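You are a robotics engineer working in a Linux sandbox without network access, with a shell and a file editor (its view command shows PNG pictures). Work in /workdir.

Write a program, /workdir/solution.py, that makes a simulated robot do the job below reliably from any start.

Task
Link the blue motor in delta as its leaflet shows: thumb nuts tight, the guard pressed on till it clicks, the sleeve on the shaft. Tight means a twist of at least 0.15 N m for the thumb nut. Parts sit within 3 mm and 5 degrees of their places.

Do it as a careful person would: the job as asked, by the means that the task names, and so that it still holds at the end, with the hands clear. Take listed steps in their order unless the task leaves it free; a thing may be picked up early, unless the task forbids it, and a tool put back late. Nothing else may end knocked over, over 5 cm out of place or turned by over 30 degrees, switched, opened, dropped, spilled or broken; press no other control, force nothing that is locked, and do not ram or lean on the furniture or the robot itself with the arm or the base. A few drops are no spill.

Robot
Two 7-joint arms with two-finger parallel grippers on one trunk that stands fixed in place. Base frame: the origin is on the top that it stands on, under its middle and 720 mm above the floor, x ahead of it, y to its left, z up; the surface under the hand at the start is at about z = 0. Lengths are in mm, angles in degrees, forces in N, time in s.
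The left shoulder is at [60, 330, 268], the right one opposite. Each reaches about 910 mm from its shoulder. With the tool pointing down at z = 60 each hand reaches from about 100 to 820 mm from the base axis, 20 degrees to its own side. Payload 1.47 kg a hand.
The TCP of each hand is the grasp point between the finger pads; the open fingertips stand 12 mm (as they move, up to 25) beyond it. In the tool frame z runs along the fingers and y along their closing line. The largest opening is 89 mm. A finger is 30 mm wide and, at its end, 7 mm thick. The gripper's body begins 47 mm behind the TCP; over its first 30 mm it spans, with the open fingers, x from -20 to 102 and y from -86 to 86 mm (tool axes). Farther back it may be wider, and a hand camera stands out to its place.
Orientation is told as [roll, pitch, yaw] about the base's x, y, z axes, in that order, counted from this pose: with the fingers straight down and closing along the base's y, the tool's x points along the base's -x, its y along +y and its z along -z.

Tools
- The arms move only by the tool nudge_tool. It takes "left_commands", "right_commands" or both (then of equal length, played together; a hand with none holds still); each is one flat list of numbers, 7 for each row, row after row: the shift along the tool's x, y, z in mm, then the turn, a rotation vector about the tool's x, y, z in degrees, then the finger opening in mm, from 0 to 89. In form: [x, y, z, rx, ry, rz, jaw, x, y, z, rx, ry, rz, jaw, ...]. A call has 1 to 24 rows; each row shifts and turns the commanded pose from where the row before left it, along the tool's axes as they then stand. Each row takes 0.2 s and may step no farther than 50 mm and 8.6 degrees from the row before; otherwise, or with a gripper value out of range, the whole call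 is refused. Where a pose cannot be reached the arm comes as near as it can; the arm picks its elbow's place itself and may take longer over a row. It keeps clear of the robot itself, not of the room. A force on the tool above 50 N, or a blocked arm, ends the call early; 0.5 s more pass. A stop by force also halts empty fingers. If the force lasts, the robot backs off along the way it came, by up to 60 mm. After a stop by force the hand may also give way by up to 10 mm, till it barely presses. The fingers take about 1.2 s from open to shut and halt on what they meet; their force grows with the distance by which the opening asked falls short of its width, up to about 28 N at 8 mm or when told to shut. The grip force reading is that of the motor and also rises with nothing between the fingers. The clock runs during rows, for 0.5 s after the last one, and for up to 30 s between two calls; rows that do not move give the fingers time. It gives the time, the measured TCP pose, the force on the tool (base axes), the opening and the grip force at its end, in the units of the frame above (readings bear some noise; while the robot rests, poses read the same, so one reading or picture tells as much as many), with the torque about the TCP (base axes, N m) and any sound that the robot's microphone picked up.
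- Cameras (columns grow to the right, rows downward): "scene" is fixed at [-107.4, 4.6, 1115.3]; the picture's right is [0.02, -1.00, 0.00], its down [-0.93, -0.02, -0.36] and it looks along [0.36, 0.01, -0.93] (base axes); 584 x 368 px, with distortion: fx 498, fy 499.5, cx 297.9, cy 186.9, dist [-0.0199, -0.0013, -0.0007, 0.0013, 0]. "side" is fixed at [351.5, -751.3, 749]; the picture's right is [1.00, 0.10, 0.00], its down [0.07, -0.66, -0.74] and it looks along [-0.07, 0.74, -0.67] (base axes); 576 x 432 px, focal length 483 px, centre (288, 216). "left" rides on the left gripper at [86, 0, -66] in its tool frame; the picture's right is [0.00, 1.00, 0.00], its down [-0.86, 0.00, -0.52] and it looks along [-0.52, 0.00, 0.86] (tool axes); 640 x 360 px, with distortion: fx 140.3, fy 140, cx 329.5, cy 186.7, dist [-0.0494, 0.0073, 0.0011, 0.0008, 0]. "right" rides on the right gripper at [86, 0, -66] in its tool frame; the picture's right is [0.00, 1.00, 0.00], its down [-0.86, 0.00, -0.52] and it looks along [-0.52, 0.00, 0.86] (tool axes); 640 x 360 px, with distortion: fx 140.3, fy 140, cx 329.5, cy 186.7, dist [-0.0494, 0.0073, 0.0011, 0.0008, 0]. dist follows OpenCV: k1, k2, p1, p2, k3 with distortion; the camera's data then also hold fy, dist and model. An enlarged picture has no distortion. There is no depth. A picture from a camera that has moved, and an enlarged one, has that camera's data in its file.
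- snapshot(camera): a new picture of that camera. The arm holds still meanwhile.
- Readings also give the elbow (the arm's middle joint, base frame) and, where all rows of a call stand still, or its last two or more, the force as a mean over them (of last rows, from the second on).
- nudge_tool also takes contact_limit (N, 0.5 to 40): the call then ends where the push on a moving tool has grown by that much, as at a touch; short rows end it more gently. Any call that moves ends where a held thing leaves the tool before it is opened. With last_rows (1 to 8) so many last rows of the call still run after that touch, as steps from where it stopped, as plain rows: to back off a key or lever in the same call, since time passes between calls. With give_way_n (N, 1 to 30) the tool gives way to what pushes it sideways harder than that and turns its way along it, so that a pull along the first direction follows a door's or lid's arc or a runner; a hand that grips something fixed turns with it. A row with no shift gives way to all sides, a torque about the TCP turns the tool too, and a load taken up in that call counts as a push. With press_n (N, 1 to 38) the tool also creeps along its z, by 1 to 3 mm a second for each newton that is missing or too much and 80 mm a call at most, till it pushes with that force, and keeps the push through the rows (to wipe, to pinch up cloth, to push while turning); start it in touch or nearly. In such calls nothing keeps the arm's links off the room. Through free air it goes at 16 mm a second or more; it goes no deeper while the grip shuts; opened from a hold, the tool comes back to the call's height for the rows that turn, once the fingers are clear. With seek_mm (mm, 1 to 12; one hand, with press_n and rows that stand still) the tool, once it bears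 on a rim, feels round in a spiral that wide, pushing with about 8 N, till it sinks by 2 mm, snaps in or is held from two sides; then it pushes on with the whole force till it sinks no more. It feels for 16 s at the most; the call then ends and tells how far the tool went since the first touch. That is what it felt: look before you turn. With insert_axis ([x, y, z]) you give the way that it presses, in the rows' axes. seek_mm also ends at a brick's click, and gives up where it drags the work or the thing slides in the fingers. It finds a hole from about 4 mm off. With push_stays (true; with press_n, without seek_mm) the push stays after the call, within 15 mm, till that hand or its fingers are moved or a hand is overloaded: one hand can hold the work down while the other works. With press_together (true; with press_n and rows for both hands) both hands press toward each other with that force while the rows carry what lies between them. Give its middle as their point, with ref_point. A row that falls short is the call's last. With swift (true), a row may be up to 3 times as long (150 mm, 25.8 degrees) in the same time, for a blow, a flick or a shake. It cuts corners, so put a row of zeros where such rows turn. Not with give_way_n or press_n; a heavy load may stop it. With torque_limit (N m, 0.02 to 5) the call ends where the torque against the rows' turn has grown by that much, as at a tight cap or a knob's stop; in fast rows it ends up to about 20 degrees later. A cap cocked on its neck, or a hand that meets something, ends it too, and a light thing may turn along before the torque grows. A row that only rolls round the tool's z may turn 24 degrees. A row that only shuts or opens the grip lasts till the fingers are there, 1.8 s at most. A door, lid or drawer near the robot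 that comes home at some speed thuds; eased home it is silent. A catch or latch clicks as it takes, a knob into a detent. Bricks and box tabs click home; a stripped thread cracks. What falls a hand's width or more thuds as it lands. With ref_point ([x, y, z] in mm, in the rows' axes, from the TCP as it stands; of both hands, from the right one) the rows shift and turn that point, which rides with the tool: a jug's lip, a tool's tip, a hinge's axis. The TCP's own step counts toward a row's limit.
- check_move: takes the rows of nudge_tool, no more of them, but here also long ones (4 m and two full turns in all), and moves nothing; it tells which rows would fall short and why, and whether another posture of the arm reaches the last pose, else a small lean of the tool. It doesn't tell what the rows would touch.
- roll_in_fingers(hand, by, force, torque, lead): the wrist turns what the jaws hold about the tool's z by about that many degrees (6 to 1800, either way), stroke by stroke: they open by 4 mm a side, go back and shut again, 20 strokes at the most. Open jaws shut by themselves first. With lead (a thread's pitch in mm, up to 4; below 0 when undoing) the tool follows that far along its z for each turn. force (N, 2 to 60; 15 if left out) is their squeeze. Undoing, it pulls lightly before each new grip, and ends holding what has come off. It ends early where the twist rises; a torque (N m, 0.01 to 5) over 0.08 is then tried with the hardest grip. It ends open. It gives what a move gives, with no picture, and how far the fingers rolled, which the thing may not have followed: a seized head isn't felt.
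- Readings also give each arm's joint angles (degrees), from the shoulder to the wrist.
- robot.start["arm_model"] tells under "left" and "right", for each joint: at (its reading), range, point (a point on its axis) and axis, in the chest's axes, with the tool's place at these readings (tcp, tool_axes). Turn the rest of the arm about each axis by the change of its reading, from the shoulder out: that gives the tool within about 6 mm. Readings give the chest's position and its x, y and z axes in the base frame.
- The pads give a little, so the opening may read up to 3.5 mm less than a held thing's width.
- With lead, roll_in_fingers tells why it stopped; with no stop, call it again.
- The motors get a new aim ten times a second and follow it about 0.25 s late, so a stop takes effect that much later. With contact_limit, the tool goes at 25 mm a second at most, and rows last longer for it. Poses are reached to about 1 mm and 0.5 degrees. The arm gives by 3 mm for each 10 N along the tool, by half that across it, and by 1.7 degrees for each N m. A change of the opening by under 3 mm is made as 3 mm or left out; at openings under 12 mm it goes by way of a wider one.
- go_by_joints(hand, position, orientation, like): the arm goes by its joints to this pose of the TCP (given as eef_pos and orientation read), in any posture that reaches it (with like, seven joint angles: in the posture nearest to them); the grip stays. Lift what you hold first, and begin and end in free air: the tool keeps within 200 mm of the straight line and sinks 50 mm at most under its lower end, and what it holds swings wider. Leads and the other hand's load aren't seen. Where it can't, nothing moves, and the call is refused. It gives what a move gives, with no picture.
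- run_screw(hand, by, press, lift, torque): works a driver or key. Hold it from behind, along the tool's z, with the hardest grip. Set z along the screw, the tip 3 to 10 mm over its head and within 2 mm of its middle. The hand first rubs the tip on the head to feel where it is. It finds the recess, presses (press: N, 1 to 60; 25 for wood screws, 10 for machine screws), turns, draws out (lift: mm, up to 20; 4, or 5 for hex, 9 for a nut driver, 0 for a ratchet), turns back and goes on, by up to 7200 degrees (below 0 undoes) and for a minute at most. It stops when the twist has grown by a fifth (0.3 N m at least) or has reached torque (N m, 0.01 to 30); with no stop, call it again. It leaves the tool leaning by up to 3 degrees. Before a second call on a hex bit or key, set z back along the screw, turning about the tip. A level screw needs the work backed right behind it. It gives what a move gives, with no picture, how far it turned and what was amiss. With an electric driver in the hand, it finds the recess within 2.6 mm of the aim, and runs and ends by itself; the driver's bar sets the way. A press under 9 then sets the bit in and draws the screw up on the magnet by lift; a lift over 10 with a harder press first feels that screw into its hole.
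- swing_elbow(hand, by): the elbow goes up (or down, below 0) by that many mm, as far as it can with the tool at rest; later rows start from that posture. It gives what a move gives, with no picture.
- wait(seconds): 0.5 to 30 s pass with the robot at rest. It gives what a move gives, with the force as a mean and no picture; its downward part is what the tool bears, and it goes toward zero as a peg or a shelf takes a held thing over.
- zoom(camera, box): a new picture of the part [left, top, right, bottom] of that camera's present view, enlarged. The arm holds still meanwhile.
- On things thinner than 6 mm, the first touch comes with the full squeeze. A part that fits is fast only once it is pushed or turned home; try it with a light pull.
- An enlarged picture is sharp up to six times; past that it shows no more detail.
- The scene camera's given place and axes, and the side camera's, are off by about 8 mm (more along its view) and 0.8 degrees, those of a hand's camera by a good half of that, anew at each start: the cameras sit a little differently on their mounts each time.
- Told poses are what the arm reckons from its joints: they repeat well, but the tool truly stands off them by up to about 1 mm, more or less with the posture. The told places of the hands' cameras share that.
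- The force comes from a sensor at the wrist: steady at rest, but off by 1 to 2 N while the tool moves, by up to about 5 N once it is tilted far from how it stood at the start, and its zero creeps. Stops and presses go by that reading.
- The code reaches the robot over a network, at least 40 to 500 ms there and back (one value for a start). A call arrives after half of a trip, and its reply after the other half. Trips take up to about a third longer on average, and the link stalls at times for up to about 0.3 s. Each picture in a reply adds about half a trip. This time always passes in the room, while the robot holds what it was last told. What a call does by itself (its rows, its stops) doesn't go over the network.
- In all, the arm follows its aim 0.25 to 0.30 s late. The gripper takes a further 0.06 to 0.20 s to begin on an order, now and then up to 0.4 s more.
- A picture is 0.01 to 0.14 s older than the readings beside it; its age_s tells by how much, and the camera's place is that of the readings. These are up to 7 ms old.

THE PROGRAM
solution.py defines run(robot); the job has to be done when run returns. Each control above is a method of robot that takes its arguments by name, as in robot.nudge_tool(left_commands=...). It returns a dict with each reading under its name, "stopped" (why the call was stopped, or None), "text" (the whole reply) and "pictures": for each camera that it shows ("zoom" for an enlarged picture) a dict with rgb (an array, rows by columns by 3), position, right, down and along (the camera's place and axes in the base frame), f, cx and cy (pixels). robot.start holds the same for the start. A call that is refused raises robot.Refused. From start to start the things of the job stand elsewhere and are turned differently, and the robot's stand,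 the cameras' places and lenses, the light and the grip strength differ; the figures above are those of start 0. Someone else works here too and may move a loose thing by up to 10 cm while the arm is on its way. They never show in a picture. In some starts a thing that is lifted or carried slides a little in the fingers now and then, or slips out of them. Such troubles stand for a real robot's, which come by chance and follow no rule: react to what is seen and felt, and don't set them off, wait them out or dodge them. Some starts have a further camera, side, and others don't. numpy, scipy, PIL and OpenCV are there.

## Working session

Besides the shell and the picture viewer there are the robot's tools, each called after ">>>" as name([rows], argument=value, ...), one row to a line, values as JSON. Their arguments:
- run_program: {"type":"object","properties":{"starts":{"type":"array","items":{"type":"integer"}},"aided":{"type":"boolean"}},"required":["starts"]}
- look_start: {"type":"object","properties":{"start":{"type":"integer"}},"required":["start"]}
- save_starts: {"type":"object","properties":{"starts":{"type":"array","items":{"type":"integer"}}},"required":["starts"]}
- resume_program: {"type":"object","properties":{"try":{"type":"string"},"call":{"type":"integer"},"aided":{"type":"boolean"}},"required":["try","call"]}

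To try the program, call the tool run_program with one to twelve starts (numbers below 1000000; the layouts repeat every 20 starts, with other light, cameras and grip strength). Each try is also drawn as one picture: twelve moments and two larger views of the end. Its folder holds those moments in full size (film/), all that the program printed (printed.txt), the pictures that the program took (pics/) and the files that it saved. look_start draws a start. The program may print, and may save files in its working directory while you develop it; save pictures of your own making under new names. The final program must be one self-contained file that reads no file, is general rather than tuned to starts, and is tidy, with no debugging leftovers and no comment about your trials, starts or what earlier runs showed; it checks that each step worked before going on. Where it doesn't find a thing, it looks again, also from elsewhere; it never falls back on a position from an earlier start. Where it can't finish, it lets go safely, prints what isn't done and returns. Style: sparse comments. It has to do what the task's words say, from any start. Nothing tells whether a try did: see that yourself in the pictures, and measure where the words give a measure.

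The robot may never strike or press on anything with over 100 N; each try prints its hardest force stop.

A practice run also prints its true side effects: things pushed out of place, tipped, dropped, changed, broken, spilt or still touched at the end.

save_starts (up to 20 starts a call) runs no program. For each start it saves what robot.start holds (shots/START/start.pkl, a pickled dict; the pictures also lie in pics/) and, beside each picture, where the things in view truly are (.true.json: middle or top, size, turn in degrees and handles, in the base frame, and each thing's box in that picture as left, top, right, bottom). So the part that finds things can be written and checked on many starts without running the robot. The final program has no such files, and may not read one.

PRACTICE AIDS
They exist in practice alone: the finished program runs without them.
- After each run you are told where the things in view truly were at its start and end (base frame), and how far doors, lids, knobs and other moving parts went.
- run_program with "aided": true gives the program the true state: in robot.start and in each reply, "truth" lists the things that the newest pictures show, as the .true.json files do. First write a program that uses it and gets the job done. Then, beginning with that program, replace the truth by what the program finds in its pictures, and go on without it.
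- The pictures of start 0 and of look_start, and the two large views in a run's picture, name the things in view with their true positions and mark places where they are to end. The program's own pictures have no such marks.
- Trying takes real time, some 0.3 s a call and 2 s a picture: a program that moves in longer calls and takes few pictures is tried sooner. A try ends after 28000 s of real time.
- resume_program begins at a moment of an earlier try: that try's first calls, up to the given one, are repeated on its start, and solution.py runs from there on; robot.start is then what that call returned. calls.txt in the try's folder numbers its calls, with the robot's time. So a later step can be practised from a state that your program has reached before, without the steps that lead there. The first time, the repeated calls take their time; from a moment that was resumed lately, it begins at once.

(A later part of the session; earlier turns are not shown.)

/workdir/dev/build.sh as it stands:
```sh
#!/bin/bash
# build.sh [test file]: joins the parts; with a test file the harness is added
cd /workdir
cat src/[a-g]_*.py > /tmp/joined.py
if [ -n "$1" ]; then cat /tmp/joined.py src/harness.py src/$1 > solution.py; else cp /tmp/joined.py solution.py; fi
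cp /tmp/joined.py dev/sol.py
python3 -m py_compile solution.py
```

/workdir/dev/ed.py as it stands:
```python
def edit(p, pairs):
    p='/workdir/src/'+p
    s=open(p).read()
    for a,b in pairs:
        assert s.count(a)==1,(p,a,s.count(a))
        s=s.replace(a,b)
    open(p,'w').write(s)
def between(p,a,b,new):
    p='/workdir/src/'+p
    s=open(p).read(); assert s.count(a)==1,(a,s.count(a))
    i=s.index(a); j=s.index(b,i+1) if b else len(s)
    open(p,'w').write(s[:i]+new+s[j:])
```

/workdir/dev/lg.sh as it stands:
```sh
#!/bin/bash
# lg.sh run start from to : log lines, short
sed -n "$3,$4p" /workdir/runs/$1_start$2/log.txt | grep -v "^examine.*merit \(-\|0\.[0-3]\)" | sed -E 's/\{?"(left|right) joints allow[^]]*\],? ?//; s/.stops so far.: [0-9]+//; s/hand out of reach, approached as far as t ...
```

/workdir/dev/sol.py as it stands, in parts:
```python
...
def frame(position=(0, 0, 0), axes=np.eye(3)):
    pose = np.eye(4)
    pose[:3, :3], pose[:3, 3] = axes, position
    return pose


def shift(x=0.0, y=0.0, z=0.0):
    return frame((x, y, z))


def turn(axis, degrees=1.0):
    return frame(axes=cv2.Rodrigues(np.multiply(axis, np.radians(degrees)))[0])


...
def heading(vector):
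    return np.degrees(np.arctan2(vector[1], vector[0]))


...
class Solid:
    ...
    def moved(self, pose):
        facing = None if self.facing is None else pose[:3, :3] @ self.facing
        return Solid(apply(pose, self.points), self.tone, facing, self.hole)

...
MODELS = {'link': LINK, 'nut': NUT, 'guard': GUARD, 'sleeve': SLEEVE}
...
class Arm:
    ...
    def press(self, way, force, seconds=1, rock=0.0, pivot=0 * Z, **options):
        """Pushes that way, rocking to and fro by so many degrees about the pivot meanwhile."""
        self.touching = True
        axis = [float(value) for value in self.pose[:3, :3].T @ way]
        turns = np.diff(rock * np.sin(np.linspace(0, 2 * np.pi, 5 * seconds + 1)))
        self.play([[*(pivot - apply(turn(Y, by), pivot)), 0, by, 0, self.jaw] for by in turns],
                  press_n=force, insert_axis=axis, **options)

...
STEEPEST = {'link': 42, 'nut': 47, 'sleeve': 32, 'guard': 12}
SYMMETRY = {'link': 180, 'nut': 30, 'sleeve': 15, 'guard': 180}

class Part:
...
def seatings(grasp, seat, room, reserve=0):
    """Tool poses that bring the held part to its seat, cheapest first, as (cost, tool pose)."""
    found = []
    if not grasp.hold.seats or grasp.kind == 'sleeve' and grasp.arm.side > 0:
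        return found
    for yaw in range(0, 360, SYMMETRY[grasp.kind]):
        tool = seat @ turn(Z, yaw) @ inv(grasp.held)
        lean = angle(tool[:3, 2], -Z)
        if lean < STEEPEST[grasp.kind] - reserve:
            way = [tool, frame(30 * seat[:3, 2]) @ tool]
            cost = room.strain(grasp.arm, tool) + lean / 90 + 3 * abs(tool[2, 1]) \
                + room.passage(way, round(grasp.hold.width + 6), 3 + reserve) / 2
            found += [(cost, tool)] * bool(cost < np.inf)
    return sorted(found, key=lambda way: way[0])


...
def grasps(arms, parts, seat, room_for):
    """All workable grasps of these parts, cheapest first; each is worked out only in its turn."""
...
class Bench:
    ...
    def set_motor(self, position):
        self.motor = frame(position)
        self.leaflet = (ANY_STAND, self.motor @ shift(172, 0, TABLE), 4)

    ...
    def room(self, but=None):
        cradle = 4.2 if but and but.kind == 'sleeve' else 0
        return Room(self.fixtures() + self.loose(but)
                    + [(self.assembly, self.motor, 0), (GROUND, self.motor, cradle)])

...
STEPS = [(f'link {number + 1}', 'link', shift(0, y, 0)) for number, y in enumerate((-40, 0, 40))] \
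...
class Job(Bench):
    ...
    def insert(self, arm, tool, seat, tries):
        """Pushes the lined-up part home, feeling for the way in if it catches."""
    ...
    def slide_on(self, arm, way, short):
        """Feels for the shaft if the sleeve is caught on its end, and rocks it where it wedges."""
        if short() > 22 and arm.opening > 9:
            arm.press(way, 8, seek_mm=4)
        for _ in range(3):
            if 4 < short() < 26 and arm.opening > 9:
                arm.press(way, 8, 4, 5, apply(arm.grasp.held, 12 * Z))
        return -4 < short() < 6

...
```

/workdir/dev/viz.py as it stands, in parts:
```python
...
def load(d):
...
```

```bash
cd /workdir/dev; python3 - <<'E'
from ed import *
edit('e_room.py',[('''            way = [tool, frame(30 * seat[:3, 2]) @ tool]
''','''            way = [tool, frame(30 * seat[:3, 2]) @ tool]
            if grasp.kind == 'sleeve':
                way[:0] = [seat @ turn(Y, by) @ inv(seat) @ tool for by in (ROCK, -ROCK)]
'''),
('''SYMMETRY = {''','''ROCK = 5
SYMMETRY = {''')])
edit('g_job.py',[("arm.press(way, 8, 4, 5, apply","arm.press(way, 8, 4, ROCK, apply")])
E
cd ..; dev/build.sh t_full.py; cd dev; cat > /tmp/sl.py <<'E'
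import sys; sys.path.insert(0,'/workdir/dev')
from sol import *
import pickle, time
class R: pass
for st,(mx,my),sl in ((0,(353,60),(296,-212,89)),(8,(253,10),(196,-263,88)),(5,(253,-40),(196,-313,88)),(7,(303,110),(246,-163,86)),(2,(353,-40),(296,-312,86))):
    r=R(); r.start=pickle.load(open(f'/workdir/shots/{st}/start.pkl','rb'))
    j=Job(r); j.set_motor((mx,my,155.4))
    for _,k,seat in STEPS[:10]: j.assembly+=[s.moved(seat) for s in MODELS[k]]
    for flip in (0,180):
        p=Part('sleeve',frame((sl[0],sl[1],20.5))@turn(Z,sl[2]+flip)@turn(Y,90)@shift(z=-16.3)); j.parts=[p]
        out=[]
        for c,g in itertools.islice(grasps(j.arms,[p],j.motor@STEPS[10][2],j.room),4):
            s=seatings(g,j.motor@STEPS[10][2],j.room())
            out.append((round(c,2),g.arm.name,g.tool[:3,2].round(2).tolist(),round(heading(g.tool[:3,0])), s[0][1][:3,2].round(2).tolist() if s else None))
        print(st,flip,out)
E
python3 /tmp/sl.py
```

```text
0 0 [(np.float64(1.84), 'right', [-0.0, -0.21, -0.98], 89, [-0.0, 0.21, -0.98]), (np.float64(2.66), 'right', [-0.01, -0.31, -0.95], 89, [-0.0, 0.31, -0.95]), (np.float64(3.11), 'right', [-0.01, -0.41, -0.91], 89, [-0.0, 0.41, -0.91]), (np.float64(3.21), 'right', [-0.01, -0.41, -0.91], -91, [-0.0, 0.41, -0.91])]
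0 180 [(np.float64(2.21), 'right', [0.0, 0.21, -0.98], -91, [-0.0, 0.21, -0.98]), (np.float64(3.05), 'right', [0.01, 0.31, -0.95], -91, [-0.0, 0.31, -0.95]), (np.float64(3.2), 'right', [0.01, 0.41, -0.91], 89, [-0.0, 0.41, -0.91]), (np.float64(3.44), 'right', [-0.0, 0.0, -1.0], 89, None)]
8 0 [(np.float64(3.66), 'right', [-0.01, -0.41, -0.91], 88, [-0.0, 0.41, -0.91]), (np.float64(3.71), 'right', [-0.01, -0.41, -0.91], -92, [-0.0, 0.41, -0.91]), (np.float64(4.04), 'right', [-0.01, -0.31, -0.95], 88, [-0.0, 0.31, -0.95]), (np.float64(4.07), 'right', [-0.01, -0.21, -0.98], 88, [-0.0, 0.21, -0.98])]
8 180 [(np.float64(5.81), 'right', [-0.02, -0.57, -0.82], 88, None), (np.float64(5.82), 'right', [-0.31, 0.01, -0.95], -2, None), (np.float64(5.84), 'right', [-0.01, -0.41, -0.91], 88, None), (np.float64(5.93), 'right', [-0.41, 0.01, -0.91], -2, None)]
5 0 [(np.float64(5.98), 'right', [-0.41, 0.01, -0.91], -2, None), (np.float64(6.17), 'right', [-0.57, 0.02, -0.82], -2, None), (np.float64(6.29), 'right', [-0.31, 0.01, -0.95], -2, None), (np.float64(6.94), 'right', [-0.02, -0.57, -0.82], 88, None)]
5 180 [(np.float64(5.98), 'right', [-0.41, 0.01, -0.91], -2, None), (np.float64(6.17), 'right', [-0.57, 0.02, -0.82], -2, None), (np.float64(6.29), 'right', [-0.31, 0.01, -0.95], -2, None), (np.float64(7.17), 'right', [-0.57, 0.02, -0.82], 178, None)]
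7 0 [(np.float64(1.95), 'right', [-0.01, -0.21, -0.98], 86, [-0.0, 0.21, -0.98]), (np.float64(2.77), 'right', [-0.02, -0.31, -0.95], 86, [-0.0, 0.31, -0.95]), (np.float64(3.22), 'right', [-0.03, -0.41, -0.91], 86, [-0.0, 0.41, -0.91]), (np.float64(3.39), 'right', [-0.03, -0.41, -0.91], -94, [-0.0, 0.41, -0.91])]
7 180 [(np.float64(3.08), 'right', [0.01, 0.21, -0.98], -94, [-0.0, 0.21, -0.98]), (np.float64(3.53), 'right', [-0.0, 0.0, -1.0], 86, None), (np.float64(3.63), 'right', [-0.01, -0.1, -0.99], 86, None), (np.float64(3.85), 'right', [0.01, 0.1, -0.99], 86, None)]
2 0 [(np.float64(1.84), 'right', [-0.01, -0.21, -0.98], 86, [-0.0, 0.21, -0.98]), (np.float64(2.59), 'right', [-0.02, -0.31, -0.95], 86, [-0.0, 0.31, -0.95]), (np.float64(2.99), 'right', [-0.03, -0.41, -0.91], 86, [-0.0, 0.41, -0.91]), (np.float64(3.07), 'right', [-0.03, -0.41, -0.91], -94, [-0.0, 0.41, -0.91])]
2 180 [(np.float64(2.0), 'right', [0.01, 0.21, -0.98], -94, [-0.0, 0.21, -0.98]), (np.float64(2.79), 'right', [0.02, 0.31, -0.95], -94, [-0.0, 0.31, -0.95]), (np.float64(3.17), 'right', [0.03, 0.41, -0.91], 86, [-0.0, 0.41, -0.91]), (np.float64(3.2), 'right', [0.03, 0.41, -0.91], -94, [-0.0, 0.41, -0.91])]
```

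>>> run_program(starts=[100,101,102,103,105,108,109,110,111,115,116,118], aided=true)

```text
start 100: the program ran to its end; ended at 1188 s after 889 calls; force stops 0; side effects: none; picture: runs/025_start100/film.png
truly, at the start (base frame, mm): blue strap link middle [236.0, -18.0, 15.0], turned -163.0 degrees; blue strap link middle [370.0, 404.0, 15.0], turned 176.0 degrees; blue strap link middle [296.0, 335.0, 15.0], turned -90.0 degrees; shaft sleeve middle [296.0, -213.0, 21.0], turned 89.0 degrees; thumb nut middle [232.0, 81.0, 21.0], turned -162.0 degrees; thumb nut middle [401.0, -308.0, 21.0], turned -60.0 degrees; thumb nut middle [503.0, -328.0, 12.0], turned -35.0 degrees; thumb nut middle [483.0, -156.0, 21.0], turned 115.0 degrees; thumb nut middle [360.0, -128.0, 21.0], turned -83.0 degrees; thumb nut middle [333.0, -317.0, 21.0], turned -107.0 degrees; clear guard middle [410.0, 285.0, 39.0], turned -90.0 degrees; blue motor middle [353.0, 52.0, 89.0], turned -90.0 degrees; motor kit board middle [358.0, 50.0, 7.0], turned -90.0 degrees; motor leaflet middle [616.0, 53.0, 133.0], turned -92.0 degrees
truly, at the end (base frame, mm): blue strap link middle [353.0, 103.0, 160.0], turned -90.0 degrees; blue strap link middle [353.0, 23.0, 160.0], turned 90.0 degrees; blue strap link middle [353.0, 63.0, 160.0], turned -90.0 degrees; shaft sleeve middle [354.0, -55.0, 77.0], turned 0.0 degrees; thumb nut middle [373.0, 23.0, 168.0], turned -111.0 degrees; thumb nut middle [333.0, 63.0, 168.0], turned -77.0 degrees; thumb nut middle [333.0, 103.0, 168.0], turned 32.0 degrees; thumb nut middle [333.0, 23.0, 168.0], turned 147.0 degrees; thumb nut middle [373.0, 63.0, 168.0], turned -78.0 degrees; thumb nut middle [373.0, 103.0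, 168.0], turned -47.0 degrees; clear guard middle [353.0, 63.0, 179.0], turned -90.0 degrees
Done: the motor is linked in delta, with guard and sleeve on.

start 101: the program ran to its end; ended at 1252 s after 816 calls; force stops 0; side effects: none; picture: runs/025_start101/film.png
truly, at the start (base frame, mm): blue strap link middle [242.0, 0.0, 15.0], turned -124.0 degrees; blue strap link middle [379.0, 351.0, 15.0], turned 82.0 degrees; blue strap link middle [296.0, 285.0, 15.0], turned -90.0 degrees; shaft sleeve middle [296.0, -262.0, 21.0], turned 87.0 degrees; thumb nut middle [457.0, -295.0, 21.0], turned 113.0 degrees; thumb nut middle [371.0, -369.0, 21.0], turned 164.0 degrees; thumb nut middle [326.0, -157.0, 21.0], turned 127.0 degrees; thumb nut middle [476.0, 15.0, 21.0], turned 79.0 degrees; thumb nut middle [346.0, -271.0, 21.0], turned 175.0 degrees; thumb nut middle [428.0, -369.0, 21.0], turned 30.0 degrees; clear guard middle [452.0, 244.0, 39.0], turned -105.0 degrees; blue motor middle [353.0, 2.0, 89.0], turned -90.0 degrees; motor kit board middle [358.0, 0.0, 7.0], turned -90.0 degrees
truly, at the end (base frame, mm): blue strap link middle [354.0, 55.0, 160.0], turned 91.0 degrees; blue strap link middle [354.0, -26.0, 160.0], turned 90.0 degrees; blue strap link middle [354.0, 15.0, 160.0], turned -90.0 degrees; shaft sleeve middle [354.0, -104.0, 77.0], turned 0.0 degrees; thumb nut middle [334.0, -25.0, 168.0], turned 129.0 degrees; thumb nut middle [373.0, 55.0, 168.0], turned 176.0 degrees; thumb nut middle [334.0, 15.0, 168.0], turned 123.0 degrees; thumb nut middle [374.0, -25.0, 168.0], turned 49.0 degrees; thumb nut middle [333.0, 55.0, 168.0], turned 166.0 degrees; thumb nut middle [374.0, 15.0, 168.0], turned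 26.0 degrees; clear guard middle [354.0, 15.0, 179.0], turned -90.0 degrees
Done: the motor is linked in delta, with guard and sleeve on.

start 102: the program ran to its end; ended at 1208 s after 905 calls; force stops 0; side effects: none; picture: runs/025_start102/film.png
truly, at the start (base frame, mm): blue strap link middle [235.0, -44.0, 15.0], turned 118.0 degrees; blue strap link middle [373.0, 278.0, 15.0], turned -96.0 degrees; blue strap link middle [296.0, 235.0, 15.0], turned -90.0 degrees; shaft sleeve middle [296.0, -312.0, 21.0], turned 86.0 degrees; thumb nut middle [250.0, -113.0, 21.0], turned 12.0 degrees; thumb nut middle [581.0, -289.0, 10.0], turned 53.0 degrees; thumb nut middle [419.0, -318.0, 21.0], turned 95.0 degrees; thumb nut middle [465.0, -65.0, 21.0], turned 155.0 degrees; thumb nut middle [374.0, -288.0, 21.0], turned 103.0 degrees; thumb nut middle [480.0, -397.0, 21.0], turned -16.0 degrees; clear guard middle [410.0, 185.0, 39.0], turned -90.0 degrees; blue motor middle [353.0, -48.0, 89.0], turned -90.0 degrees; motor leaflet middle [621.0, -7.0, 133.0], turned -87.0 degrees; motor kit board middle [358.0, -50.0, 7.0], turned -90.0 degrees
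truly, at the end (base frame, mm): blue strap link middle [353.0, -34.0, 160.0], turned -90.0 degrees; blue strap link middle [353.0, 5.0, 160.0], turned -90.0 degrees; blue strap link middle [353.0, -75.0, 160.0], turned -90.0 degrees; shaft sleeve middle [353.0, -154.0, 77.0], turned 0.0 degrees; thumb nut middle [333.0, -75.0, 168.0], turned -72.0 degrees; thumb nut middle [333.0, 5.0, 168.0], turned -34.0 degrees; thumb nut middle [333.0, -35.0, 168.0], turned 77.0 degrees; thumb nut middle [373.0, -35.0, 168.0], turned 137.0 degrees; thumb nut middle [373.0, 5.0, 168.0], turned 99.0 degrees; thumb nut middle [373.0, -75.0, 168.0], turned -32.0 degrees; clear guard middle [353.0, -35.0, 179.0], turned -90.0 degrees
Done: the motor is linked in delta, with guard and sleeve on.

start 103: the program ran to its end; ended at 1590 s after 1151 calls; force stops 0; side effects: none; picture: runs/025_start103/film.png
truly, at the start (base frame, mm): blue strap link middle [237.0, 131.0, 15.0], turned -6.0 degrees; blue strap link middle [246.0, 40.0, 15.0], turned 17.0 degrees; blue strap link middle [296.0, 285.0, 15.0], turned -90.0 degrees; shaft sleeve middle [296.0, -262.0, 21.0], turned 87.0 degrees; thumb nut middle [249.0, -103.0, 21.0], turned 144.0 degrees; thumb nut middle [379.0, -212.0, 21.0], turned -14.0 degrees; thumb nut middle [445.0, -282.0, 21.0], turned -21.0 degrees; thumb nut middle [453.0, 113.0, 21.0], turned -28.0 degrees; thumb nut middle [324.0, -337.0, 21.0], turned -10.0 degrees; thumb nut middle [354.0, -426.0, 10.0], turned 68.0 degrees; clear guard middle [410.0, 235.0, 39.0], turned -90.0 degrees; blue motor middle [353.0, 2.0, 89.0], turned -90.0 degrees; motor kit board middle [358.0, 0.0, 7.0], turned -90.0 degrees; motor leaflet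 middle [626.0, -82.0, 133.0], turned -91.0 degrees
truly, at the end (base frame, mm): blue strap link middle [353.0, 15.0, 160.0], turned 90.0 degrees; blue strap link middle [354.0, 54.0, 160.0], turned -90.0 degrees; blue strap link middle [353.0, -26.0, 160.0], turned -90.0 degrees; shaft sleeve middle [354.0, -104.0, 77.0], turned 1.0 degrees; thumb nut middle [334.0, -26.0, 168.0], turned 153.0 degrees; thumb nut middle [373.0, 54.0, 168.0], turned -12.0 degrees; thumb nut middle [374.0, 14.0, 168.0], turned -30.0 degrees; thumb nut middle [374.0, -26.0, 168.0], turned -84.0 degrees; thumb nut middle [334.0, 14.0, 168.0], turned -17.0 degrees; thumb nut middle [333.0, 54.0, 168.0], turned -160.0 degrees; clear guard middle [354.0, 14.0, 179.0], turned -90.0 degrees
Done: the motor is linked in delta, with guard and sleeve on.

start 105: the program ran to its end; ended at 1348 s after 890 calls; force stops 0; side effects: none; picture: runs/025_start105/film.png
truly, at the start (base frame, mm): blue strap link middle [288.0, 132.0, 15.0], turned -21.0 degrees; blue strap link middle [219.0, 282.0, 15.0], turned 36.0 degrees; blue strap link middle [196.0, 235.0, 15.0], turned -90.0 degrees; shaft sleeve middle [196.0, -313.0, 21.0], turned 88.0 degrees; thumb nut middle [379.0, -412.0, 21.0], turned -127.0 degrees; thumb nut middle [237.0, -270.0, 21.0], turned 167.0 degrees; thumb nut middle [138.0, -155.0, 21.0], turned 87.0 degrees; thumb nut middle [368.0, -126.0, 21.0], turned 162.0 degrees; thumb nut middle [306.0, -328.0, 21.0], turned -22.0 degrees; thumb nut middle [251.0, -433.0, 12.0], turned -178.0 degrees; clear guard middle [363.0, 236.0, 39.0], turned -176.0 degrees; blue motor middle [253.0, -48.0, 89.0], turned -90.0 degrees; motor leaflet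 middle [517.0, -120.0, 133.0], turned -86.0 degrees; motor kit board middle [258.0, -50.0, 7.0], turned -90.0 degrees
truly, at the end (base frame, mm): blue strap link middle [252.0, -33.0, 160.0], turned -92.0 degrees; blue strap link middle [251.0, -73.0, 160.0], turned 88.0 degrees; blue strap link middle [253.0, 6.0, 160.0], turned -92.0 degrees; shaft sleeve middle [249.0, -152.0, 77.0], turned -1.0 degrees; thumb nut middle [271.0, -74.0, 168.0], turned -116.0 degrees; thumb nut middle [233.0, 7.0, 168.0], turned 175.0 degrees; thumb nut middle [272.0, -34.0, 168.0], turned 59.0 degrees; thumb nut middle [231.0, -73.0, 168.0], turned -151.0 degrees; thumb nut middle [273.0, 6.0, 168.0], turned 22.0 degrees; thumb nut middle [232.0, -33.0, 168.0], turned -96.0 degrees; clear guard middle [252.0, -34.0, 179.0], turned 89.0 degrees
Done: the motor is linked in delta, with guard and sleeve on.

start 108: the program ran to its end; ended at 1184 s after 931 calls; force stops 0; side effects: none; picture: runs/025_start108/film.png
truly, at the start (base frame, mm): blue strap link middle [254.0, 360.0, 15.0], turned -169.0 degrees; blue strap link middle [217.0, 229.0, 15.0], turned 7.0 degrees; blue strap link middle [196.0, 285.0, 15.0], turned -90.0 degrees; shaft sleeve middle [196.0, -263.0, 21.0], turned 88.0 degrees; thumb nut middle [371.0, -353.0, 21.0], turned -43.0 degrees; thumb nut middle [288.0, -399.0, 10.0], turned -9.0 degrees; thumb nut middle [241.0, -395.0, 10.0], turned -2.0 degrees; thumb nut middle [293.0, -165.0, 21.0], turned 144.0 degrees; thumb nut middle [325.0, -331.0, 21.0], turned -91.0 degrees; thumb nut middle [279.0, -249.0, 21.0], turned -70.0 degrees; clear guard middle [310.0, 235.0, 39.0], turned -90.0 degrees; blue motor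 middle [253.0, 2.0, 89.0], turned -90.0 degrees; motor leaflet middle [516.0, 22.0, 133.0], turned -86.0 degrees; motor kit board middle [258.0, 0.0, 7.0], turned -90.0 degrees; spares board middle [322.0, -250.0, 705.0], turned -90.0 degrees; links middle [330.0, -172.0, 717.0], turned 0.0 degrees
truly, at the end (base frame, mm): blue strap link middle [252.0, -27.0, 160.0], turned -91.0 degrees; blue strap link middle [254.0, 53.0, 160.0], turned -90.0 degrees; blue strap link middle [253.0, 12.0, 160.0], turned -91.0 degrees; shaft sleeve middle [252.0, -106.0, 77.0], turned -1.0 degrees; thumb nut middle [272.0, -27.0, 168.0], turned -20.0 degrees; thumb nut middle [233.0, 53.0, 168.0], turned -167.0 degrees; thumb nut middle [273.0, 53.0, 168.0], turned -118.0 degrees; thumb nut middle [232.0, -27.0, 168.0], turned 154.0 degrees; thumb nut middle [273.0, 13.0, 168.0], turned -58.0 degrees; thumb nut middle [233.0, 13.0, 168.0], turned -74.0 degrees; clear guard middle [253.0, 13.0, 179.0], turned -91.0 degrees
Done: the motor is linked in delta, with guard and sleeve on.

start 109: the program ran to its end; ended at 1383 s after 976 calls; force stops 0; side effects: none; picture: runs/025_start109/film.png
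truly, at the start (base frame, mm): blue strap link middle [218.0, 287.0, 15.0], turned -1.0 degrees; blue strap link middle [129.0, 23.0, 15.0], turned -13.0 degrees; blue strap link middle [196.0, 235.0, 15.0], turned -90.0 degrees; shaft sleeve middle [196.0, -313.0, 21.0], turned 88.0 degrees; thumb nut middle [144.0, -146.0, 21.0], turned 173.0 degrees; thumb nut middle [237.0, -400.0, 21.0], turned -89.0 degrees; thumb nut middle [147.0, -201.0, 21.0], turned -43.0 degrees; thumb nut middle [419.0, 55.0, 10.0], turned -95.0 degrees; thumb nut middle [218.0, -200.0, 21.0], turned 144.0 degrees; thumb nut middle [270.0, -232.0, 21.0], turned -153.0 degrees; clear guard middle [323.0, 214.0, 39.0], turned 5.0 degrees; blue motor middle [253.0, -48.0, 89.0], turned -90.0 degrees; motor leaflet middle [528.0, -50.0, 133.0], turned -90.0 degrees; motor kit board middle [258.0, -50.0, 7.0], turned -90.0 degrees
truly, at the end (base frame, mm): blue strap link middle [254.0, -35.0, 160.0], turned 89.0 degrees; blue strap link middle [254.0, 5.0, 160.0], turned -90.0 degrees; blue strap link middle [253.0, -75.0, 160.0], turned -90.0 degrees; shaft sleeve middle [253.0, -153.0, 77.0], turned 0.0 degrees; thumb nut middle [273.0, -75.0, 168.0], turned 91.0 degrees; thumb nut middle [273.0, 5.0, 168.0], turned -57.0 degrees; thumb nut middle [233.0, -35.0, 168.0], turned -63.0 degrees; thumb nut middle [233.0, 5.0, 168.0], turned 9.0 degrees; thumb nut middle [233.0, -75.0, 168.0], turned 150.0 degrees; thumb nut middle [273.0, -35.0, 168.0], turned -173.0 degrees; clear guard middle [253.0, -35.0, 179.0], turned -90.0 degrees
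Done: the motor is linked in delta, with guard and sleeve on.

start 110: the program ran to its end; ended at 1353 s after 1047 calls; force stops 0; side effects: none; picture: runs/025_start110/film.png
truly, at the start (base frame, mm): blue strap link middle [217.0, 231.0, 15.0], turned -73.0 degrees; blue strap link middle [142.0, 111.0, 15.0], turned 166.0 degrees; blue strap link middle [196.0, 285.0, 15.0], turned -90.0 degrees; shaft sleeve middle [196.0, -263.0, 21.0], turned 88.0 degrees; thumb nut middle [227.0, -158.0, 21.0], turned 113.0 degrees; thumb nut middle [226.0, -381.0, 12.0], turned -142.0 degrees; thumb nut middle [180.0, -149.0, 21.0], turned -179.0 degrees; thumb nut middle [350.0, 43.0, 21.0], turned -54.0 degrees; thumb nut middle [302.0, -314.0, 21.0], turned 88.0 degrees; thumb nut middle [408.0, -390.0, 10.0], turned 45.0 degrees; clear guard middle [317.0, 282.0, 39.0], turned -93.0 degrees; motor leaflet middle [527.0, -26.0, 133.0], turned -90.0 degrees; blue motor middle [253.0, 2.0, 89.0], turned -90.0 degrees; motor kit board middle [258.0, 0.0, 7.0], turned -90.0 degrees
truly, at the end (base frame, mm): blue strap link middle [247.0, -25.0, 160.0], turned -92.0 degrees; blue strap link middle [251.0, 54.0, 160.0], turned 87.0 degrees; blue strap link middle [250.0, 14.0, 160.0], turned -93.0 degrees; shaft sleeve middle [245.0, -104.0, 77.0], turned -2.0 degrees; thumb nut middle [228.0, -25.0, 168.0], turned 101.0 degrees; thumb nut middle [230.0, 15.0, 168.0], turned -61.0 degrees; thumb nut middle [271.0, 53.0, 168.0], turned -79.0 degrees; thumb nut middle [268.0, -26.0, 168.0], turned -56.0 degrees; thumb nut middle [270.0, 13.0, 168.0], turned 77.0 degrees; thumb nut middle [231.0, 55.0, 168.0], turned -129.0 degrees;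 clear guard middle [250.0, 14.0, 179.0], turned -92.0 degrees
Done: the motor is linked in delta, with guard and sleeve on.

start 111: the program ran to its end; ended at 1267 s after 936 calls; force stops 0; side effects: none; picture: runs/025_start111/film.png
truly, at the start (base frame, mm): blue strap link middle [169.0, 73.0, 11.0], turned 27.0 degrees; blue strap link middle [256.0, 120.0, 15.0], turned 26.0 degrees; blue strap link middle [246.0, 235.0, 15.0], turned -90.0 degrees; shaft sleeve middle [246.0, -313.0, 21.0], turned 88.0 degrees; thumb nut middle [207.0, -77.0, 21.0], turned 77.0 degrees; thumb nut middle [275.0, -358.0, 21.0], turned 149.0 degrees; thumb nut middle [435.0, -313.0, 21.0], turned 91.0 degrees; thumb nut middle [383.0, -234.0, 21.0], turned -104.0 degrees; thumb nut middle [240.0, -220.0, 21.0], turned 113.0 degrees; thumb nut middle [181.0, -184.0, 21.0], turned 167.0 degrees; clear guard middle [387.0, 210.0, 39.0], turned -132.0 degrees; blue motor middle [303.0, -48.0, 89.0], turned -90.0 degrees; motor leaflet middle [579.0, -59.0, 133.0], turned -91.0 degrees; motor kit board middle [308.0, -50.0, 7.0], turned -90.0 degrees
truly, at the end (base frame, mm): blue strap link middle [302.0, -36.0, 160.0], turned 90.0 degrees; blue strap link middle [303.0, 4.0, 160.0], turned -91.0 degrees; blue strap link middle [303.0, -76.0, 160.0], turned -90.0 degrees; shaft sleeve middle [302.0, -155.0, 77.0], turned -180.0 degrees; thumb nut middle [283.0, 4.0, 168.0], turned 96.0 degrees; thumb nut middle [323.0, 4.0, 168.0], turned 130.0 degrees; thumb nut middle [323.0, -76.0, 168.0], turned 95.0 degrees; thumb nut middle [283.0, -36.0, 168.0], turned -103.0 degrees; thumb nut middle [323.0, -36.0, 168.0], turned 101.0 degrees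; thumb nut middle [283.0, -76.0, 168.0], turned 159.0 degrees; clear guard middle [303.0, -36.0, 179.0], turned -90.0 degrees
Done: the motor is linked in delta, with guard and sleeve on.

start 115: the program ran to its end; ended at 1777 s after 1184 calls; force stops 0; side effects: none; picture: runs/025_start115/film.png
truly, at the start (base frame, mm): blue strap link middle [233.0, 18.0, 15.0], turned 100.0 degrees; blue strap link middle [206.0, 128.0, 8.0], turned 17.0 degrees; blue strap link middle [261.0, 369.0, 15.0], turned -75.0 degrees; shaft sleeve middle [296.0, -263.0, 21.0], turned 86.0 degrees; thumb nut middle [518.0, -207.0, 10.0], turned 79.0 degrees; thumb nut middle [361.0, -223.0, 21.0], turned 141.0 degrees; thumb nut middle [435.0, -381.0, 12.0], turned 1.0 degrees; thumb nut middle [496.0, 61.0, 12.0], turned -96.0 degrees; thumb nut middle [182.0, -56.0, 12.0], turned -108.0 degrees; thumb nut middle [366.0, -267.0, 21.0], turned -172.0 degrees; clear guard middle [414.0, 291.0, 39.0], turned 72.0 degrees; blue motor middle [353.0, 2.0, 89.0], turned -90.0 degrees; spares board middle [422.0, -250.0, 705.0], turned -90.0 degrees; motor kit board middle [358.0, 0.0, 7.0], turned -90.0 degrees; fuses middle [430.0, -250.0, 717.0], turned 0.0 degrees; motor leaflet middle [628.0, -38.0, 133.0], turned -89.0 degrees
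truly, at the end (base frame, mm): blue strap link middle [353.0, 14.0, 160.0], turned -90.0 degrees; blue strap link middle [354.0, 54.0, 160.0], turned 90.0 degrees; blue strap link middle [353.0, -26.0, 160.0], turned -91.0 degrees; shaft sleeve middle [353.0, -105.0, 77.0], turned 0.0 degrees; thumb nut middle [373.0, 54.0, 168.0], turned -32.0 degrees; thumb nut middle [333.0, 14.0, 168.0], turned 167.0 degrees; thumb nut middle [333.0, -26.0, 168.0], turned 85.0 degrees; thumb nut middle [373.0, -26.0, 168.0], turned -109.0 degrees; thumb nut middle [333.0, 54.0, 168.0], turned 57.0 degrees; thumb nut middle [373.0, 14.0, 168.0], turned 168.0 degrees; clear guard middle [353.0, 14.0, 179.0], turned 90.0 degrees
Done: the motor is linked in delta, with guard and sleeve on.

start 116: the program ran to its end; ended at 1311 s after 962 calls; force stops 0; side effects: none; picture: runs/025_start116/film.png
truly, at the start (base frame, mm): blue strap link middle [144.0, 81.0, 15.0], turned 17.0 degrees; blue strap link middle [200.0, 193.0, 15.0], turned -149.0 degrees; blue strap link middle [199.0, 272.0, 15.0], turned 101.0 degrees; shaft sleeve middle [196.0, -263.0, 21.0], turned 87.0 degrees; thumb nut middle [115.0, -89.0, 12.0], turned 145.0 degrees; thumb nut middle [306.0, -271.0, 21.0], turned 149.0 degrees; thumb nut middle [419.0, -358.0, 10.0], turned 81.0 degrees; thumb nut middle [356.0, 65.0, 21.0], turned 17.0 degrees; thumb nut middle [354.0, -233.0, 21.0], turned 162.0 degrees; thumb nut middle [182.0, -169.0, 21.0], turned -97.0 degrees; clear guard middle [364.0, 317.0, 39.0], turned 43.0 degrees; motor leaflet middle [516.0, -1.0, 133.0], turned -91.0 degrees; blue motor middle [253.0, 2.0, 89.0], turned -90.0 degrees; motor kit board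 middle [258.0, 0.0, 7.0], turned -90.0 degrees; links middle [330.0, -172.0, 717.0], turned 0.0 degrees; spares board middle [322.0, -250.0, 705.0], turned -90.0 degrees
truly, at the end (base frame, mm): blue strap link middle [253.0, 54.0, 160.0], turned 89.0 degrees; blue strap link middle [253.0, 14.0, 160.0], turned 90.0 degrees; blue strap link middle [252.0, -27.0, 160.0], turned 89.0 degrees; shaft sleeve middle [252.0, -105.0, 77.0], turned 0.0 degrees; thumb nut middle [272.0, -27.0, 168.0], turned 63.0 degrees; thumb nut middle [233.0, 13.0, 168.0], turned 159.0 degrees; thumb nut middle [233.0, 53.0, 168.0], turned -73.0 degrees; thumb nut middle [273.0, 53.0, 168.0], turned 25.0 degrees; thumb nut middle [273.0, 13.0, 168.0], turned -157.0 degrees; thumb nut middle [232.0, -27.0, 168.0], turned -86.0 degrees; clear guard middle [253.0, 13.0, 179.0], turned -90.0 degrees
Done: the motor is linked in delta, with guard and sleeve on.

start 118: the program ran to its end; ended at 1373 s after 942 calls; force stops 0; side effects: none; picture: runs/025_start118/film.png
truly, at the start (base frame, mm): blue strap link middle [220.0, 76.0, 13.0], turned -68.0 degrees; blue strap link middle [296.0, 235.0, 15.0], turned -90.0 degrees; blue strap link middle [296.0, 285.0, 15.0], turned -90.0 degrees; shaft sleeve middle [296.0, -262.0, 21.0], turned 85.0 degrees; thumb nut middle [237.0, -115.0, 21.0], turned -124.0 degrees; thumb nut middle [474.0, -261.0, 21.0], turned -173.0 degrees; thumb nut middle [322.0, -195.0, 21.0], turned -145.0 degrees; thumb nut middle [461.0, -71.0, 21.0], turned -47.0 degrees; thumb nut middle [416.0, -418.0, 12.0], turned -35.0 degrees; thumb nut middle [353.0, -300.0, 21.0], turned 24.0 degrees; clear guard middle [413.0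, 266.0, 39.0], turned 47.0 degrees; blue motor middle [353.0, 2.0, 89.0], turned -90.0 degrees; motor kit board middle [358.0, 0.0, 7.0], turned -90.0 degrees; motor leaflet middle [617.0, 3.0, 133.0], turned -87.0 degrees
truly, at the end (base frame, mm): blue strap link middle [353.0, 55.0, 160.0], turned 90.0 degrees; blue strap link middle [353.0, 15.0, 160.0], turned -91.0 degrees; blue strap link middle [353.0, -25.0, 160.0], turned -90.0 degrees; shaft sleeve middle [353.0, -104.0, 77.0], turned 0.0 degrees; thumb nut middle [373.0, -25.0, 168.0], turned -108.0 degrees; thumb nut middle [373.0, 15.0, 168.0], turned -173.0 degrees; thumb nut middle [333.0, 15.0, 168.0], turned -148.0 degrees; thumb nut middle [333.0, -25.0, 168.0], turned 22.0 degrees; thumb nut middle [333.0, 55.0, 168.0], turned 147.0 degrees; thumb nut middle [373.0, 55.0, 168.0], turned 28.0 degrees; clear guard middle [353.0, 15.0, 179.0], turned 90.0 degrees
Done: the motor is linked in delta, with guard and sleeve on.
```

```bash
cd /workdir; cp -r src src_bak_025; for s in 100 101 102 103 105 108 109 110 111 115 116 118; do echo "== $s  $(tail -1 runs/025_start$s/log.txt)"; grep -E "WARN|REFUSED|travel NO|blocked|leant|heard|put_down ->" runs/025_start$s/log.txt | sed -E "s/^  (#[0-9]+ t=[0-9.]+).*('heard': '[^']*').*/\1 \2/" | cut -c1-130 | uniq -c | head -30; done
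```

```text
== 100  END real=1526 cpu=97
      1 put_down -> [589.1 389.8   1.4] z[ 0. -0.  1.] x-135.7
      1 pick -> WARN
      1 look_again WARN nut [ 502.51 -327.66   13.13]
      1 recheck -> WARN gone
      1 #814 t=1099.5 'heard': 'snap'
== 101  END real=1598 cpu=71
      1 #741 t=1148.8 'heard': 'snap'
== 102  END real=1585 cpu=129
      1 put_down -> [ 433.2 -349.    19.3] z[-0. -1. -0.] x-90.3
      1 look_again WARN guard [409.25 184.32  37.19]
      1 recheck -> WARN gone
      1 #830 t=1116.7 'heard': 'snap'
== 103  END real=2041 cpu=234
      1 travel NO right [218.6 186.7 285. ] z[-0. -0. -1.] x-90.0
      1 travel NO left [ 216.8 -205.3  285. ] z[ 0. -0. -1.] x90.0
      1 pick -> WARN
      1 look_again WARN link [245.67  39.69  14.94]
      1 recheck -> WARN gone
      1 look_again WARN nut [508.65  -3.85  13.04]
      1 recheck -> WARN gone
      1 travel NO right [217.6 186.1 285. ] z[-0. -0. -1.] x-90.0
      1 travel NO left [ 215.8 -205.9  285. ] z[ 0. -0. -1.] x90.0
      1 sight_held -> #1034 WARN lost [-0.   0.  66.3] z[-0. -0. -1.] x135.0 0.96
      1 look_for_dropped WARN
      1 pick -> WARN
      1 #1071 t=1490.8 'heard': 'snap'
== 105  END real=1804 cpu=108
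      1 #790 t=1186.5 'heard': 'snap'
      1 put_down -> [ 293.9 -384.6   19.5] z[ 1. -0. -0.] x-90.0
== 108  END real=1586 cpu=109
      1 #796 t=1019.7 'heard': 'snap'
      2 pick -> WARN
      1 put_down -> [ 423.8 -324.6   10.1] z[ 0.71 -0.71 -0.  ] x37.0
== 109  END real=1873 cpu=170
      1 #239 t=257.9 'heard': 'thud'
      1 travel NO right [ 332.6 -314.1   96.8] z[ 0.  0. -1.] x45.0
      1 look_for_dropped WARN
      1 put_down -> [ 336.4 -311.1    8.7] z[-0. -0.  1.] x128.9
      1 put_down -> [ 336.9 -396.7   22. ] z[-0.  1.  0.] x103.0
      1 #877 t=1247.2 'heard': 'snap'
      1 put_down -> [ 423.1 -374.7   10.7] z[ 0.71 -0.71  0.  ] x116.8
== 110  END real=1886 cpu=206
      1 put_down -> [487.1 315.1  -0.4] z[-0. -0.  1.] x-44.8
      1 pick -> WARN
      1 look_again WARN nut [ 178.47 -149.23   19.01]
      1 travel NO left [ 178.5 -235.2  285. ] z[ 0. -0. -1.] x90.0
      1 recheck -> WARN gone
      1 put_down -> [ 435.1 -324.4   11.7] z[-0. -1. -0.] x-91.5
      1 #927 t=1197.2 'heard': 'snap'
      1 pick -> WARN
      1 put_down -> [ 424.1 -324.2    9.7] z[ 0.71 -0.71 -0.  ] x-124.0
      1 pulls_free -> WARN fast
== 111  END real=1703 cpu=105
      1 put_down -> [539.  289.3  -1.3] z[-0.  0.  1.] x-45.1
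      1 pick -> WARN
      1 look_again WARN nut [207.27 -76.22  21.14]
      1 recheck -> WARN gone
      1 #858 t=1174.5 'heard': 'snap'
      1 REFUSED go_by_joints it found no way there; nothing moved
== 115  END real=2217 cpu=275
      2 pick -> WARN
      1 REFUSED go_by_joints it found no way there; nothing moved
      1 put_down -> [588.1 314.7  -0. ] z[0. 0. 1.] x44.5
      1 pick -> WARN
      1 look_again WARN nut [ 360.84 -223.07   19.62]
      1 recheck -> WARN gone
      1 put_down -> [ 418.4 -327.3   19. ] z[-0.71 -0.71 -0.  ] x-134.9
      1 REFUSED go_by_joints it found no way there; nothing moved
      1 travel NO right [391.7  49.8 200.7] z[-0.62  0.   -0.79] x-0.4
      1 REFUSED go_by_joints it found no way there; nothing moved
      1 travel NO right [355.   50.  200.7] z[ 0.62 -0.   -0.79] x179.6
      1 REFUSED go_by_joints it found no way there; nothing moved
      1 travel NO right [373.2  31.5 200.7] z[ 0.    0.62 -0.79] x-90.4
      1 REFUSED go_by_joints it found no way there; nothing moved
      1 travel NO right [373.5  68.2 200.7] z[-0.   -0.62 -0.79] x89.6
      1 REFUSED go_by_joints it found no way there; nothing moved
      1 travel NO right [ 437.5 -362.2   94.1] z[-0.44  0.44 -0.79] x-45.0
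      1 REFUSED go_by_joints it found no way there; nothing moved
      1 travel NO right [ 437.5 -308.6   94.1] z[-0.44 -0.44 -0.79] x45.0
      1 REFUSED go_by_joints it found no way there; nothing moved
      1 travel NO right [ 448.6 -335.4   94.1] z[-0.62 -0.   -0.79] x-0.0
      1 REFUSED go_by_joints it found no way there; nothing moved
      1 travel NO right [ 438.4 -237.2   94.1] z[-0.44  0.44 -0.79] x-45.0
      1 REFUSED go_by_joints it found no way there; nothing moved
      1 travel NO right [ 438.4 -183.6   94.1] z[-0.44 -0.44 -0.79] x45.0
      1 REFUSED go_by_joints it found no way there; nothing moved
      1 travel NO right [ 410.8 -373.3   94.1] z[-0.    0.62 -0.79] x-90.0
      1 REFUSED go_by_joints it found no way there; nothing moved
      1 travel NO right [ 410.7 -297.5   94.1] z[ 0.   -0.62 -0.79] x90.0
      2 REFUSED go_by_joints it found no way there; nothing moved
== 116  END real=1918 cpu=177
      1 put_down -> [514.4 289.    1.1] z[-0.  0.  1.] x45.0
      1 put_down -> [ 433.3 -325.6   12.1] z[-0. -1. -0.] x-91.1
      1 #862 t=1188.6 'heard': 'snap'
      1 put_down -> [ 297.  -184.9   20.6] z[ 1. -0.  0.] x90.0
== 118  END real=1771 cpu=136
      1 REFUSED go_by_joints it found no way there; nothing moved
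      1 travel NO right [ 432.5 -359.    95.9] z[-0.37  0.38 -0.85] x-45.0
      1 REFUSED go_by_joints it found no way there; nothing moved
      1 travel NO right [ 432.6 -313.1   95.9] z[-0.38 -0.37 -0.85] x45.0
      1 REFUSED go_by_joints it found no way there; nothing moved
      1 travel NO right [ 409.4 -368.5   95.9] z[ 0.    0.53 -0.85] x-90.0
      1 REFUSED go_by_joints it found no way there; nothing moved
      1 travel NO right [ 409.7 -303.5   95.9] z[-0.   -0.53 -0.85] x90.0
      1 REFUSED go_by_joints it found no way there; nothing moved
      1 travel NO right [ 433.5 -188.1   95.9] z[-0.38 -0.37 -0.85] x45.0
      2 REFUSED go_by_joints it found no way there; nothing moved
      1 travel NO right [ 386.7 -312.9   95.9] z[ 0.37 -0.38 -0.85] x135.0
      1 REFUSED go_by_joints it found no way there; nothing moved
      1 put_down -> [ 401.4 -344.1   19.4] z[ 0.71  0.7  -0.  ] x30.7
      1 #857 t=1271.0 'heard': 'snap'
```

```bash
cd /workdir; n=$(grep -n "travel NO right \[391.7" runs/025_start115/log.txt | head -1 | cut -d: -f1); dev/lg.sh 025 115 $((n-22)) $((n+12)) 170; echo ...; grep -c REFUSED runs/025_start115/log.txt;  m=$(grep -n "REFUSED" runs/025_start115/log.txt | cut -d: -f1 | tr '\n' ' '); echo $m
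```

```text
  #697 t=1047.8 l n=0 [150.1 599.6 290.1] [0.1 -0.1 -159.9] F [1.6 -0.9 0.0] Tz 0.03 o 44.7 q -73 -39 1 140 1 79 -52 ez 530 {'like': '-72 -39 0 140 0 78 -52'}  
  #699 t=1049.3 l n=1 [150.6 599.5 290.1] [0.1 -0.1 -159.9] F [1.4 -0.9 0.0] Tz 0.02 o 44.7 q -73 -39 1 140 0 79 -52 ez 530   
  #702 t=1050.9 r n=1 [150.8 -599.9 290.5] [-0.1 0.0 159.9] F [0.7 -0.3 -0.4] Tz -0.01 o 29.6 q -73 -39 1 140 1 79 -52 ez 530   
  #703 t=1053.2 r n=0 [300.0 -741.5 175.9] [34.6 3.2 -171.2] F [0.0 -0.4 0.1] Tz 0.0 o 29.6 q -61 -8 -2 147 -49 11 -24 ez 566 {'like': '-58 -8 -5 147 -50 11 -24'}  
  #704 t=1055.6 r n=0 [380.6 -364.6 91.0] [0.1 52.1 -135.2] F [1.1 0.0 -0.1] Tz 0.09 o 29.6 q -43 22 -10 154 -99 -56 4 ez 519 {'like': '-43 23 -10 154 -100 -56 4'}  
  #706 t=1056.9 r n=1 [381.3 -365.0 91.0] [0.2 52.1 -134.6] F [1.1 0.0 -0.1] Tz 0.1 o 29.6 q -43 23 -10 154 -100 -56 4 ez 518   
approach -> True
examine -> #707 nut [ 410.1 -335.    19. ] tilt 90 x-111 merit 0.90
recheck -> True
  #709 t=1061.7 r n=1 [380.1 -365.6 91.0] [-0.2 51.7 -134.8] F [1.3 0.2 -0.1] Tz 0.09 o 29.6 q -43 22 -10 154 -100 -56 5 ez 519   
approach -> True
pick right nut hold 0 [ 399.1 -346.    37. ] z[ 0.56  0.56 -0.62] x45.2
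  #710 t=1064.3 r n=5 [394.3 -350.1 49.4] [-0.3 51.7 -134.8] F [1.0 0.1 -0.4] Tz 0.07 o 29.6 q -42 32 -6 154 -89 -55 -6 ez 490 {cl6}  
  #711 t=1066.2 r n=5 [398.5 -346.7 37.1] [0.1 52.1 -134.6] F [1.2 0.1 -0.3] Tz 0.07 o 29.6 q -42 35 -5 153 -86 -55 -10 ez 479 {cl6}  
  #712 t=1067.6 r n=1 [398.5 -346.2 37.2] [0.1 52.1 -134.6] F [1.1 0.3 0.2] Tz 0.08 o 19.1 q -42 35 -5 153 -86 -55 -10 ez 479   
  #713 t=1069.2 r n=4 [380.6 -364.3 91.1] [0.1 52.1 -134.6] F [1.2 0.2 -0.8] Tz 0.07 o 19.1 q -43 23 -10 154 -100 -56 4 ez 519   
sight_held [ 2.9  0.  33.2] z[-0.61 -0.   -0.79] x0.0
sight_held -> #714 True [ 2.5 -0.  32.9] z[-0.62  0.   -0.79] x-0.0 0.91
pick -> True
  #715 check right : row 1 (row 1: joint 6 7 at its end (1 is at the shoulder); short by 85.0 mm and 19.0 degrees; other posture)
  #717 t=1072.3 r n=4 [380.4 -364.4 280.0] [0.0 52.1 -134.6] F [1.2 -0.2 -0.8] Tz 0.11 o 19.1 q -38 -9 -10 140 -123 -67 54 ez 566   
REFUSED go_by_joints it found no way there; nothing moved
travel NO right [391.7  49.8 200.7] z[-0.62  0.   -0.79] x-0.4
  #720 t=1074.2 r n=1 [380.5 -364.6 279.5] [0.1 52.1 -134.6] F [1.3 -0.1 -0.9] Tz 0.11 o 19.1 q -38 -9 -10 140 -123 -67 54 ez 566   
REFUSED go_by_joints it found no way there; nothing moved
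travel NO right [355.   50.  200.7] z[ 0.62 -0.   -0.79] x179.6
  #721 check right : row 1 (row 1: joint 6 7 at its end (1 is at the shoulder); short by 150.0 mm and 55.0 degrees; other posture)
  #723 t=1076.2 r n=1 [380.5 -364.6 279.5] [0.1 52.1 -134.6] F [1.4 -0.2 -1.0] Tz 0.13 o 19.1 q -38 -9 -10 140 -123 -67 54 ez 566   
  #724 t=1078.4 r n=0 [584.8 -315.8 364.1] [-42.0 60.9 148.4] F [1.3 -0.1 -0.3] Tz 0.05 o 19.1 q -12 -10 -7 140 -66 -33 68 ez 566 {'like': '-11 -10 -7 140 -66 -33 68'}  
REFUSED go_by_joints it found no way there; nothing moved
travel NO right [373.2  31.5 200.7] z[ 0.    0.62 -0.79] x-90.4
  #727 t=1080.4 r n=1 [584.7 -316.1 364.0] [-41.9 60.9 148.4] F [1.2 0.1 -0.6] Tz 0.03 o 19.1 q -12 -10 -7 140 -66 -33 68 ez 566   
REFUSED go_by_joints it found no way there; nothing moved
travel NO right [373.5  68.2 200.7] z[-0.   -0.62 -0.79] x89.6
line_up -> False
...
24
234 740 743 748 751 756 759 762 765 768 771 774 777 779 782 785 787 790 939 942 945 948 951 954
```

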